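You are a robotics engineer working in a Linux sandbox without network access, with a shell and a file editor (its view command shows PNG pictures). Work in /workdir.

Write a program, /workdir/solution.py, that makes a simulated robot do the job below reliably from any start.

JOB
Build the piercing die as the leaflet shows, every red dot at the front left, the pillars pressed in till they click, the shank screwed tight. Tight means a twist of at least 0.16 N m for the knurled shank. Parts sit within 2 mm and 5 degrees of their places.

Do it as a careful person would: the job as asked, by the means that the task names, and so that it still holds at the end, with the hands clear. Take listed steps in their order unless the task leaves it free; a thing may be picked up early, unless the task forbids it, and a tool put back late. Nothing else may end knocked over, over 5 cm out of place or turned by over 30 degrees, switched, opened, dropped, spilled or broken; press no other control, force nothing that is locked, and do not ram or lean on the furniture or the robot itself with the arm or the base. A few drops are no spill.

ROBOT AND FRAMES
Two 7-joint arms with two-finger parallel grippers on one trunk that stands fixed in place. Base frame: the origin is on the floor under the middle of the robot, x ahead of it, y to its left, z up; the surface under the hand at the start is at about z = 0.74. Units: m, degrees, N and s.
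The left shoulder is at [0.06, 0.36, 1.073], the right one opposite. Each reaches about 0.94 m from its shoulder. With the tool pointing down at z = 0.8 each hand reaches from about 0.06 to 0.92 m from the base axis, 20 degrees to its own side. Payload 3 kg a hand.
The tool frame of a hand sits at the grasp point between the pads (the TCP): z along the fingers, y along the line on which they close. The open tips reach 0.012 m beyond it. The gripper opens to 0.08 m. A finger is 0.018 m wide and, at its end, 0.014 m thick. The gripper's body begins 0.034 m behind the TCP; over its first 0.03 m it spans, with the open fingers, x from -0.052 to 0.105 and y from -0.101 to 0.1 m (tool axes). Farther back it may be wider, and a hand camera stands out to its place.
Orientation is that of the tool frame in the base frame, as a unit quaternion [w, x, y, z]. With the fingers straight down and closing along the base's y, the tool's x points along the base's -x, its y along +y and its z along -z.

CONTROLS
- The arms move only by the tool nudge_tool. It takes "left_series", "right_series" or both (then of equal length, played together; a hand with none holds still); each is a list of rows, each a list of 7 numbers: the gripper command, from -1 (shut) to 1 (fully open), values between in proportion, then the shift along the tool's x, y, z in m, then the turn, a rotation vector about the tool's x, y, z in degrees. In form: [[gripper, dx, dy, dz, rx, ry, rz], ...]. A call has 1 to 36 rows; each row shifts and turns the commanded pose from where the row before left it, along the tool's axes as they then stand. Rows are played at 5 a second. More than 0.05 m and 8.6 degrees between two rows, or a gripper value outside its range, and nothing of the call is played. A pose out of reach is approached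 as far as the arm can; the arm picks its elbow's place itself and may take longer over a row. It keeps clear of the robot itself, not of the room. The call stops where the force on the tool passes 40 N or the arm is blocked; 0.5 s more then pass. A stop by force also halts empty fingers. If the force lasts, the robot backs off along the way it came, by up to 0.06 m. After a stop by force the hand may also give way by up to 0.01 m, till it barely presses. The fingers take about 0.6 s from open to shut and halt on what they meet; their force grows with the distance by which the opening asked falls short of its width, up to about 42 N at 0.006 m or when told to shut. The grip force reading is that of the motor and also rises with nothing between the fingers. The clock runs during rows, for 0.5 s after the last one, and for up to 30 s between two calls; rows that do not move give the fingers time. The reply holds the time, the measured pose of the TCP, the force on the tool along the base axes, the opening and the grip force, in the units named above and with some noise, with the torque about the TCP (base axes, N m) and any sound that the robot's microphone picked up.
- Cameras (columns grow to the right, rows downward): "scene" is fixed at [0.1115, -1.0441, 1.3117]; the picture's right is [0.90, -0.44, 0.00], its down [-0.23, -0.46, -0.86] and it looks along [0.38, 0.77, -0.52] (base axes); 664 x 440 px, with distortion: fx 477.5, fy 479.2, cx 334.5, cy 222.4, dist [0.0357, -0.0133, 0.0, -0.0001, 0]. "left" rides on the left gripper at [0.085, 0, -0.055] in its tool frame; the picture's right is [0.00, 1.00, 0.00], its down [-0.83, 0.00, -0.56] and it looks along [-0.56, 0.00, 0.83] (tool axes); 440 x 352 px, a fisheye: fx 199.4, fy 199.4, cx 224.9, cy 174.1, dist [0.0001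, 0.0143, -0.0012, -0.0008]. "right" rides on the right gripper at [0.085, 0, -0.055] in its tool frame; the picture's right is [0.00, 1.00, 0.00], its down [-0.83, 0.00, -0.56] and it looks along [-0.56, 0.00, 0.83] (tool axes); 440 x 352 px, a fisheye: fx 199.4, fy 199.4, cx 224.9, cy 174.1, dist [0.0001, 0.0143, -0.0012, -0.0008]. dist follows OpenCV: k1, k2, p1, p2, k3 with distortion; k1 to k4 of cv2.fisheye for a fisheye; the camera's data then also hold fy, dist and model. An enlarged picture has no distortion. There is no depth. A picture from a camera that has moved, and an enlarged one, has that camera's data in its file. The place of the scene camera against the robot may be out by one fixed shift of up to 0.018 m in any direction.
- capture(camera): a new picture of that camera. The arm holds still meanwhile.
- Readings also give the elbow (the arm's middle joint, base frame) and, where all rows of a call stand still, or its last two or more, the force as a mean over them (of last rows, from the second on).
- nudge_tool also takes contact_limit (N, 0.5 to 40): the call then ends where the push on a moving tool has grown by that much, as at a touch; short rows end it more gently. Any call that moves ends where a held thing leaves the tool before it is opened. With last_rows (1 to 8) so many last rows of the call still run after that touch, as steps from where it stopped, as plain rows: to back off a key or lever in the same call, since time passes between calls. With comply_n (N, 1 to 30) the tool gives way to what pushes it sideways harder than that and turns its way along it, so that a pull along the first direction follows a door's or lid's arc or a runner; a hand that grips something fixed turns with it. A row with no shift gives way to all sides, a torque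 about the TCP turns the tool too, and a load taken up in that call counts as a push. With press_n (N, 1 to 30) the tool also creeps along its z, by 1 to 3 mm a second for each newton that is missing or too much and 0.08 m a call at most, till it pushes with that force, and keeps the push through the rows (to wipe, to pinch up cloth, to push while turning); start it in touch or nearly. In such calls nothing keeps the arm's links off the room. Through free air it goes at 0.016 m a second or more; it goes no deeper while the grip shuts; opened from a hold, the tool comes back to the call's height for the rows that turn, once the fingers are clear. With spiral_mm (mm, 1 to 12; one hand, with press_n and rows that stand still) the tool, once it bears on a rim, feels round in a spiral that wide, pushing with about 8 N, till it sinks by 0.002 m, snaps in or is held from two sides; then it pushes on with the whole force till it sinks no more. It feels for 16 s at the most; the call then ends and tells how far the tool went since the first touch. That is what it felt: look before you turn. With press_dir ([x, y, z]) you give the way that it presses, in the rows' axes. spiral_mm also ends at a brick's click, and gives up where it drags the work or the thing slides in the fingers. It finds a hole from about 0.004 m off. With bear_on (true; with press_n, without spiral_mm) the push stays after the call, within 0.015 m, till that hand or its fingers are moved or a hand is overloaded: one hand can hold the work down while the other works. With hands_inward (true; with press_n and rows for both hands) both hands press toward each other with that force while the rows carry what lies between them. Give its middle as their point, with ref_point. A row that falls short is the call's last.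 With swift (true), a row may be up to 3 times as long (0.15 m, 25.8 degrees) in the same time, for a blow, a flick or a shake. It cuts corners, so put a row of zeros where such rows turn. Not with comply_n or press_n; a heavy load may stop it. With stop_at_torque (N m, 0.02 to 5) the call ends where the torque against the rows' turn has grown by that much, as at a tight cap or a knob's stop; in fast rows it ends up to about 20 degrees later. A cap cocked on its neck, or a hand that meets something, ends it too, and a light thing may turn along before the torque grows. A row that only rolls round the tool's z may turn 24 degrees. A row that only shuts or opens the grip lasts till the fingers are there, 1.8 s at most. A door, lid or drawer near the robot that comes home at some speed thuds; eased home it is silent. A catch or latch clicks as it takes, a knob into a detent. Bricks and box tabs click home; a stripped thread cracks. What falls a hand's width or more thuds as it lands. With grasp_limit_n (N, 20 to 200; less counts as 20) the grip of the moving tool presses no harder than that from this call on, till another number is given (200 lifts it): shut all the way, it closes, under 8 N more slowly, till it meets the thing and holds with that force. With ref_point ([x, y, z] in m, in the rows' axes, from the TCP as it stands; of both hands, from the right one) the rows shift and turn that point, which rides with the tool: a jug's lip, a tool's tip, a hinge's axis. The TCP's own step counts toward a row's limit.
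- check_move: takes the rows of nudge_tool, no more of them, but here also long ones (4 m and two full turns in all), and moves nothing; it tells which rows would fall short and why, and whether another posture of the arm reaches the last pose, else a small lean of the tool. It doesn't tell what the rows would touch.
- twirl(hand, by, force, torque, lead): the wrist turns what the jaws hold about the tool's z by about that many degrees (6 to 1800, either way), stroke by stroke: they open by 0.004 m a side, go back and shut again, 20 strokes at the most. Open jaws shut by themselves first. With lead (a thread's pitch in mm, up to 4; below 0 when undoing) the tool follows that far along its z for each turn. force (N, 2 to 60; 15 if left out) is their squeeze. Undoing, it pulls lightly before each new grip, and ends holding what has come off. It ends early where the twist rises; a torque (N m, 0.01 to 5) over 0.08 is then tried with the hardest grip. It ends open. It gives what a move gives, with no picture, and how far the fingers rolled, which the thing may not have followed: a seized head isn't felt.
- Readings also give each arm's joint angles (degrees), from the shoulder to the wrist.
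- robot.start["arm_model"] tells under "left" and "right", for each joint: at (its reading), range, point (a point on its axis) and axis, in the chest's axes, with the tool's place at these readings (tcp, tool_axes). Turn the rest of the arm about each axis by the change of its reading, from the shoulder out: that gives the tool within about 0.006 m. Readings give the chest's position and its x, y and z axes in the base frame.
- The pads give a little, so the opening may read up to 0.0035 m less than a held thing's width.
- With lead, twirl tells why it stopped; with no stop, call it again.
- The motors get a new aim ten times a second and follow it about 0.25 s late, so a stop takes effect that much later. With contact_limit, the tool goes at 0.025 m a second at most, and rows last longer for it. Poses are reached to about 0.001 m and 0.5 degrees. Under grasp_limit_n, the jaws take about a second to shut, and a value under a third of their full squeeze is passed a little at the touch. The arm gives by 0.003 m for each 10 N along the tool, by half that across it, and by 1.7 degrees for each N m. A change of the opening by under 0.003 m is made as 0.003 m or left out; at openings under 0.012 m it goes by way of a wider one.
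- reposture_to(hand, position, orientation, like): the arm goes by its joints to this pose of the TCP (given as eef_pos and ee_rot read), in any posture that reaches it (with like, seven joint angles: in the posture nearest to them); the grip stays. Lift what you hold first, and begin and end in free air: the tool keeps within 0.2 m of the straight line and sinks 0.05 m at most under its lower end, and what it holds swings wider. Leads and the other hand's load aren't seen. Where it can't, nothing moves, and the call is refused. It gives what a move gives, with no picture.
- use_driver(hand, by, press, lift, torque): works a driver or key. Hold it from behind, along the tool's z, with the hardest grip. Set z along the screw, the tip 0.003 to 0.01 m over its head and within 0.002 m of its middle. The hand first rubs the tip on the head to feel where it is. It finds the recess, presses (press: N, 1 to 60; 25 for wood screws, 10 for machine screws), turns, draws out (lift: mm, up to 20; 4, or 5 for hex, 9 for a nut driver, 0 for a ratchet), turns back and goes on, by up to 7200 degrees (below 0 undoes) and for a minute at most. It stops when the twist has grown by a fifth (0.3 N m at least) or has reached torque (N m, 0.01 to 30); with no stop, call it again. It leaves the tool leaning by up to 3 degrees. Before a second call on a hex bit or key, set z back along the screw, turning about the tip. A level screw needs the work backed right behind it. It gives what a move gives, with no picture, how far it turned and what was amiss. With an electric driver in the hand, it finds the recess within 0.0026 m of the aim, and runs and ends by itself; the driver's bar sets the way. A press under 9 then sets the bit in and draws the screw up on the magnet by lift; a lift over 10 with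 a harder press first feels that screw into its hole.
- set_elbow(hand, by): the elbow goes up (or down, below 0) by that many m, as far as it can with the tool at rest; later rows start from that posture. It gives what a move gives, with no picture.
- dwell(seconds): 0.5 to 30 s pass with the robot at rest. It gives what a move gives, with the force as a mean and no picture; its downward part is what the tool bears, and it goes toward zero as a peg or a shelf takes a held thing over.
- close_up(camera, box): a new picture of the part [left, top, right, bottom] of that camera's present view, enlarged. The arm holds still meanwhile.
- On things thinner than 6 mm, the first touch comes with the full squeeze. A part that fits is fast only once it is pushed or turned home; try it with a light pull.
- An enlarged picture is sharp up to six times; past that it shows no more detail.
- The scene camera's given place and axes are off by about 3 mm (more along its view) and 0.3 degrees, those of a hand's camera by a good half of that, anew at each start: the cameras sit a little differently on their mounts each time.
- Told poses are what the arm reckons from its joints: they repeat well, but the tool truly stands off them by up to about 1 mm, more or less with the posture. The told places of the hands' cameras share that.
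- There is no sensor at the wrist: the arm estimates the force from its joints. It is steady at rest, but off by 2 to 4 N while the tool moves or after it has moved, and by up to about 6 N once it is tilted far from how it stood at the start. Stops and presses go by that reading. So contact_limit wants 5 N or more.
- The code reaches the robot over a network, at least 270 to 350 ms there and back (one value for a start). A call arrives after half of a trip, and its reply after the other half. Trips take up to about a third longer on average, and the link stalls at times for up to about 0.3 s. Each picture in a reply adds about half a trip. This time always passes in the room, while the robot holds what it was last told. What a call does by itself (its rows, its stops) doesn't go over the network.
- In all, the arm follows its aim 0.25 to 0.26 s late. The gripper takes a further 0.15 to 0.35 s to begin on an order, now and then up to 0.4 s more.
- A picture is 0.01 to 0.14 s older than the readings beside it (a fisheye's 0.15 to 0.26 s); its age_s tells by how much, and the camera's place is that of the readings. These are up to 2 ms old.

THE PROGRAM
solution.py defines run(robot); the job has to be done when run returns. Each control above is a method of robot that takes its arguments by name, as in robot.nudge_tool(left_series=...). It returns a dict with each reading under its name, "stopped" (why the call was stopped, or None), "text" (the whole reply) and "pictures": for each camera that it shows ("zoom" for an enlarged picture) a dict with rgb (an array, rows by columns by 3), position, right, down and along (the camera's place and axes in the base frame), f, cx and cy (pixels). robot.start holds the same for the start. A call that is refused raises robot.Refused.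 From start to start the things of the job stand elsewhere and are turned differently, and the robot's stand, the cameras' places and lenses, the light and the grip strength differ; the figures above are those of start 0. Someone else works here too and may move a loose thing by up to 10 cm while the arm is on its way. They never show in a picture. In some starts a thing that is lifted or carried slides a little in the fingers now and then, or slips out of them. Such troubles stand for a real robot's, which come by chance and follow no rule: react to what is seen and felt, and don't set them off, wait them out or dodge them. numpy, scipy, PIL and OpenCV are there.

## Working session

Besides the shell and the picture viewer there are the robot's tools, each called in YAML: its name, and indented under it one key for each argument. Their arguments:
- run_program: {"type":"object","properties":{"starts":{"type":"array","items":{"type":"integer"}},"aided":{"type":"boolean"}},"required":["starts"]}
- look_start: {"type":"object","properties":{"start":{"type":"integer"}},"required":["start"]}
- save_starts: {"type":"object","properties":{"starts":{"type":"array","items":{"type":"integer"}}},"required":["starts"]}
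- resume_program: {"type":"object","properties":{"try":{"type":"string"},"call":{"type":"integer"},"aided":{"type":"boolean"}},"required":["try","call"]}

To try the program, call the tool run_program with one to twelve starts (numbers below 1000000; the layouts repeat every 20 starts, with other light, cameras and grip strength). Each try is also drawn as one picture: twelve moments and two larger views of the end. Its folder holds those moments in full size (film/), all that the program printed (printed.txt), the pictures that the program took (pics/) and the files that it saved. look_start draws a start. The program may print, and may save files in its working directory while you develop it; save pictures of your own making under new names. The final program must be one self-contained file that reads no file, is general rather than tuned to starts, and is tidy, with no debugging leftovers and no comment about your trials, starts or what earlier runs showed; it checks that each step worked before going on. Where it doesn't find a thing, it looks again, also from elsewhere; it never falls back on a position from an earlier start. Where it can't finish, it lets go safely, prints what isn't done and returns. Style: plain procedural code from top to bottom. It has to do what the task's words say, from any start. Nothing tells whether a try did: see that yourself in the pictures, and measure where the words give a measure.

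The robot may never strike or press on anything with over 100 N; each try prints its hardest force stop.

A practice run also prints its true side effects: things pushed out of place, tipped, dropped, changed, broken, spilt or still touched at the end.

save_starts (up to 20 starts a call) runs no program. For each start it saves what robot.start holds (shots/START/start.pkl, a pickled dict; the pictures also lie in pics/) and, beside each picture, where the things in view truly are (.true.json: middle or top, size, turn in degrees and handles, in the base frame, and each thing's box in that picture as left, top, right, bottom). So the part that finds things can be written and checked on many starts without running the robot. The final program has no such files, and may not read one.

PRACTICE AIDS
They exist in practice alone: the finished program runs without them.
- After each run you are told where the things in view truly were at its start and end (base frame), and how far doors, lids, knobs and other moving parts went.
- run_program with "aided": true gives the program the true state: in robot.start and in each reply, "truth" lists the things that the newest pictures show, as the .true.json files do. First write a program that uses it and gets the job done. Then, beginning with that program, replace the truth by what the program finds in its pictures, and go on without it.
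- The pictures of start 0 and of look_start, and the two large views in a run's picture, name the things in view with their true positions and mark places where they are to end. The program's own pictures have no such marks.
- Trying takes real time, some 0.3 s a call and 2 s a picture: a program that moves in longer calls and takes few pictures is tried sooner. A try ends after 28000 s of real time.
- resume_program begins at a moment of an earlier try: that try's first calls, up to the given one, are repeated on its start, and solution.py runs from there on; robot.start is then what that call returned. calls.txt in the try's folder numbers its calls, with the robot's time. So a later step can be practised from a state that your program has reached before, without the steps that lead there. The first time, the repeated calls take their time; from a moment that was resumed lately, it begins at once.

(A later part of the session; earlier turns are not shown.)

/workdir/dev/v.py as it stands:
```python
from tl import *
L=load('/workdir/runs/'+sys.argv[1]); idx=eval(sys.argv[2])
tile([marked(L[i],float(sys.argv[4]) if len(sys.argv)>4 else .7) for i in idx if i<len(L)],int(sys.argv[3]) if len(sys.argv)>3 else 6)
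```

View /tmp/a.png

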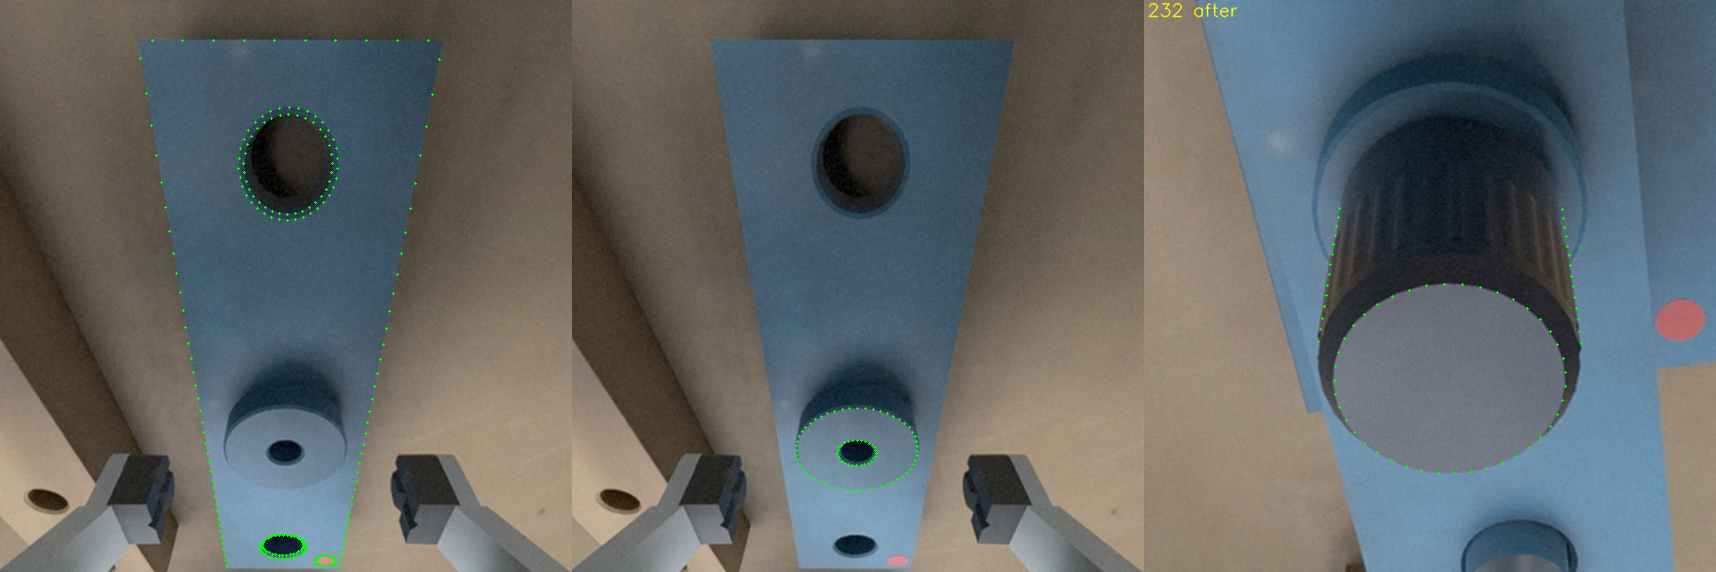

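```bash
cd /workdir; for r in 021_start6 021_start8; do echo == $r; grep "^(\|Trying\|   at\|search\|slid\|went F\|click\|aside" runs/$r/out.txt | cut -c1-130 | tail -16; done; grep -h "after" runs/021_start*/out.txt | tr -d '\n' | sed 's/  after//g' | cut -c1-1500; cd dev; python3 v.py 021_start3 "range(159,165)" 6 .65
```

```text
== 021_start6
('dowel', -44, -15, 12, 24) right cost 2.8 grip [ 0.  0. 24.] pitch -0 yaws 30 15 spare 9.000000000000002 fall 2.0 t=158 pic 40
('dowel', 46, 11, 12, 24) right cost 2.9 grip [ 0.  0. 24.] pitch -0 yaws -60 -0 spare 9.000000000000002 fall 2.0 t=222 pic 50
('die block', 0, 0, 24, 40) right cost 0.4 grip [ 0.  0. 14.] pitch -0 yaws 164 90 spare 9.000000000000002 fall 0.0 t=269 pic 60
('small button', -24, 0, 24, 40) left cost 2.5 grip [ 0.   0.  20.1] pitch -8 yaws -75 -60 spare 9.000000000000002 fall 12.0 t=319
('medium button', 0, 0, 24, 40) right cost 0.9 grip [ 0.  0. 20.] pitch -0 yaws -0 90 spare 9.000000000000002 fall 10.0 t=372 pic 
('large button', 25, 0, 24, 40) right cost 0.9 grip [ 0.  0. 20.] pitch -0 yaws 45 90 spare 9.000000000000002 fall 10.0 t=426 pic 
('pillar', -76, 0, 6, 24) right cost 0.0 grip [  0.   0. 112.] pitch -0 yaws 45 15 spare 9.000000000000002 fall 0.0 t=474 pic 100
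  click True [ 0.76  0.05 -0.79]
('pillar', 76, 0, 6, 24) right cost 0.0 grip [  0.   0. 112.] pitch -0 yaws 30 -0 spare 9.000000000000002 fall 0.0 t=531 pic 110
  click True [ 0.28 -0.45  1.04]
('collar', -76, 0, 24, 136) right cost 2.7 grip [ 0.   0.  22.1] pitch 8 yaws 15 15 spare 9.000000000000002 fall 60.0 t=590 pic 12
('collar', 76, 0, 24, 136) right cost 3.0 grip [ 0.   0.  22.1] pitch -8 yaws 75 -0 spare 9.000000000000002 fall 60.0 t=661 pic 13
== 021_start8
('dowel', -44, -15, 12, 24) right cost 2.8 grip [ 0.  0. 24.] pitch -0 yaws 45 45 spare 9.000000000000002 fall 2.0 t=242 pic 70
('dowel', 46, 11, 12, 24) right cost 3.5 grip [ 0.  0. 24.] pitch -0 yaws -120 30 spare 9.000000000000002 fall 2.0 t=296 pic 80
('die block', 0, 0, 24, 40) left cost 1.1 grip [ 0.  0. 14.] pitch -0 yaws -90 -90 spare 9.000000000000002 fall 0.0 t=353 pic 90
('small button', -24, 0, 24, 40) right cost 0.7 grip [ 0.  0. 20.] pitch -0 yaws 45 30 spare 9.000000000000002 fall 10.0 t=406 pic
('medium button', 0, 0, 24, 40) right cost 2.3 grip [ 0.   0.  20.1] pitch 8 yaws -30 90 spare 9.000000000000002 fall 12.0 t=458 p
('large button', 25, 0, 24, 40) right cost 0.8 grip [ 0.  0. 20.] pitch -0 yaws 15 90 spare 9.000000000000002 fall 10.0 t=504 pic 
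('pillar', -76, 0, 6, 24) right cost 0.0 grip [  0.   0. 112.] pitch -0 yaws 45 45 spare 9.000000000000002 fall 0.0 t=548 pic 129
  click True [ 1.29 -0.38  0.43]
('pillar', 76, 0, 6, 24) right cost 0.7 grip [  0.    0.  112.1] pitch -8 yaws 60 30 spare 9.000000000000002 fall 0.0 t=604 pic 13
  click True [ 0.79 -0.54 -0.68]
('collar', -76, 0, 24, 136) right cost 1.9 grip [ 0.  0. 22.] pitch -0 yaws 45 45 spare 9.000000000000002 fall 60.0 t=661 pic 149
('collar', 76, 0, 24, 136) right cost 1.9 grip [ 0.  0. 22.] pitch -0 yaws 15 30 spare 9.000000000000002 fall 60.0 t=732 pic 158
Trying again, as the collar is not where it was.
   at 743.3 pic 159 [array([610.43, 125.08, 740.  ,   0.  ,   0.  ,   0.01])]
  search [] [('collar', array([587.69,  71.44, 740.  ,   0.  ,   0.  ,  -0.38]))]
('collar', 76, 0, 24, 136) right cost 1.9 grip [ 0.  0. 22.] pitch -0 yaws 30 30 spare 9.000000000000002 fall 60.0 t=776 pic 169
 0.6 [0.08 0.   0.24] 0.5 [-0.09 -0.76  0.85] 0.67 [-0.07 -0.39 -0.02] 0.68 [-0.33 -0.01 -0.27] 0.72 [-0.1   0.2   0.02] 0.7 [ 0.56 -0.08  0.08] 0.48 [-0.23 -0.21  0.1 ] 0.62 [ 0.28 -0.17  1.49] 0.64 [-0.29  0.73 -2.59] 0.48 [-0.46  0.18 -0.52] 0.66 [ 0.71 -0.28  0.74] 0.66 [-0.06  0.06 -0.02] 0.59 [ 0.28 -0.49  0.34] 0.61 [0.21 0.19 0.13] 0.72 [ 0.24 -0.43  0.15] 0.76 [0.26 0.14 0.21] 0.71 [0.24 0.18 0.01] 0.59 [-0.07 -0.09 -0.3 ] 0.62 [ 0.01 -0.4   0.67] 0.65 [ 0.07  0.24 -1.17] 0.56 [-0.36 -0.02 -0.39] 0.63 [0.06 0.37 0.31] 0.36 [-0.85  1.88 -3.72] 0.44 [ 0.42  1.54 -4.86] 0.7 [-0.06 -0.11  0.21] 0.61 [ 0.51 -0.01 -0.74] 0.58 [0.56 0.68 0.77] 0.56 [0.34 0.58 0.08] 0.53 [ 0.25 -0.45 -2.27] 0.55 [ 0.39 -0.29  0.53] 0.58 [ 0.24  0.12 -0.32] 0.53 [-0.24 -0.11  0.44] 0.6 [-0.06  0.1   0.05] 0.5 [ 0.06 -0.09  0.37] 0.57 [ 0.66 -0.61  0.76] 0.66 [0.09 0.06 0.47] 0.56 [-0.48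  0.22 -0.6 ] 0.5 [-0.01 -1.17  1.58] 0.61 [-0.43  0.92 -1.81] 0.58 [ 0.33  0.36 -1.33] 0.59 [ 0.07 -0.26  0.07] 0.6 [-0.01 -0.12  0.31] 0.55 [-0.57 -0.11  0.34] 0.56 [ 0.07 -0.23 -0.03] 0.62 [-0.22 -0.13  0.02] 0.61 [-0.45  0.02 -0.34] 0.57 [ 0.31 -0.24  0.67] 0.6 [ 0.03  0.66 -1.04] 0.52 [-0.47  0.18 -0.31]
```

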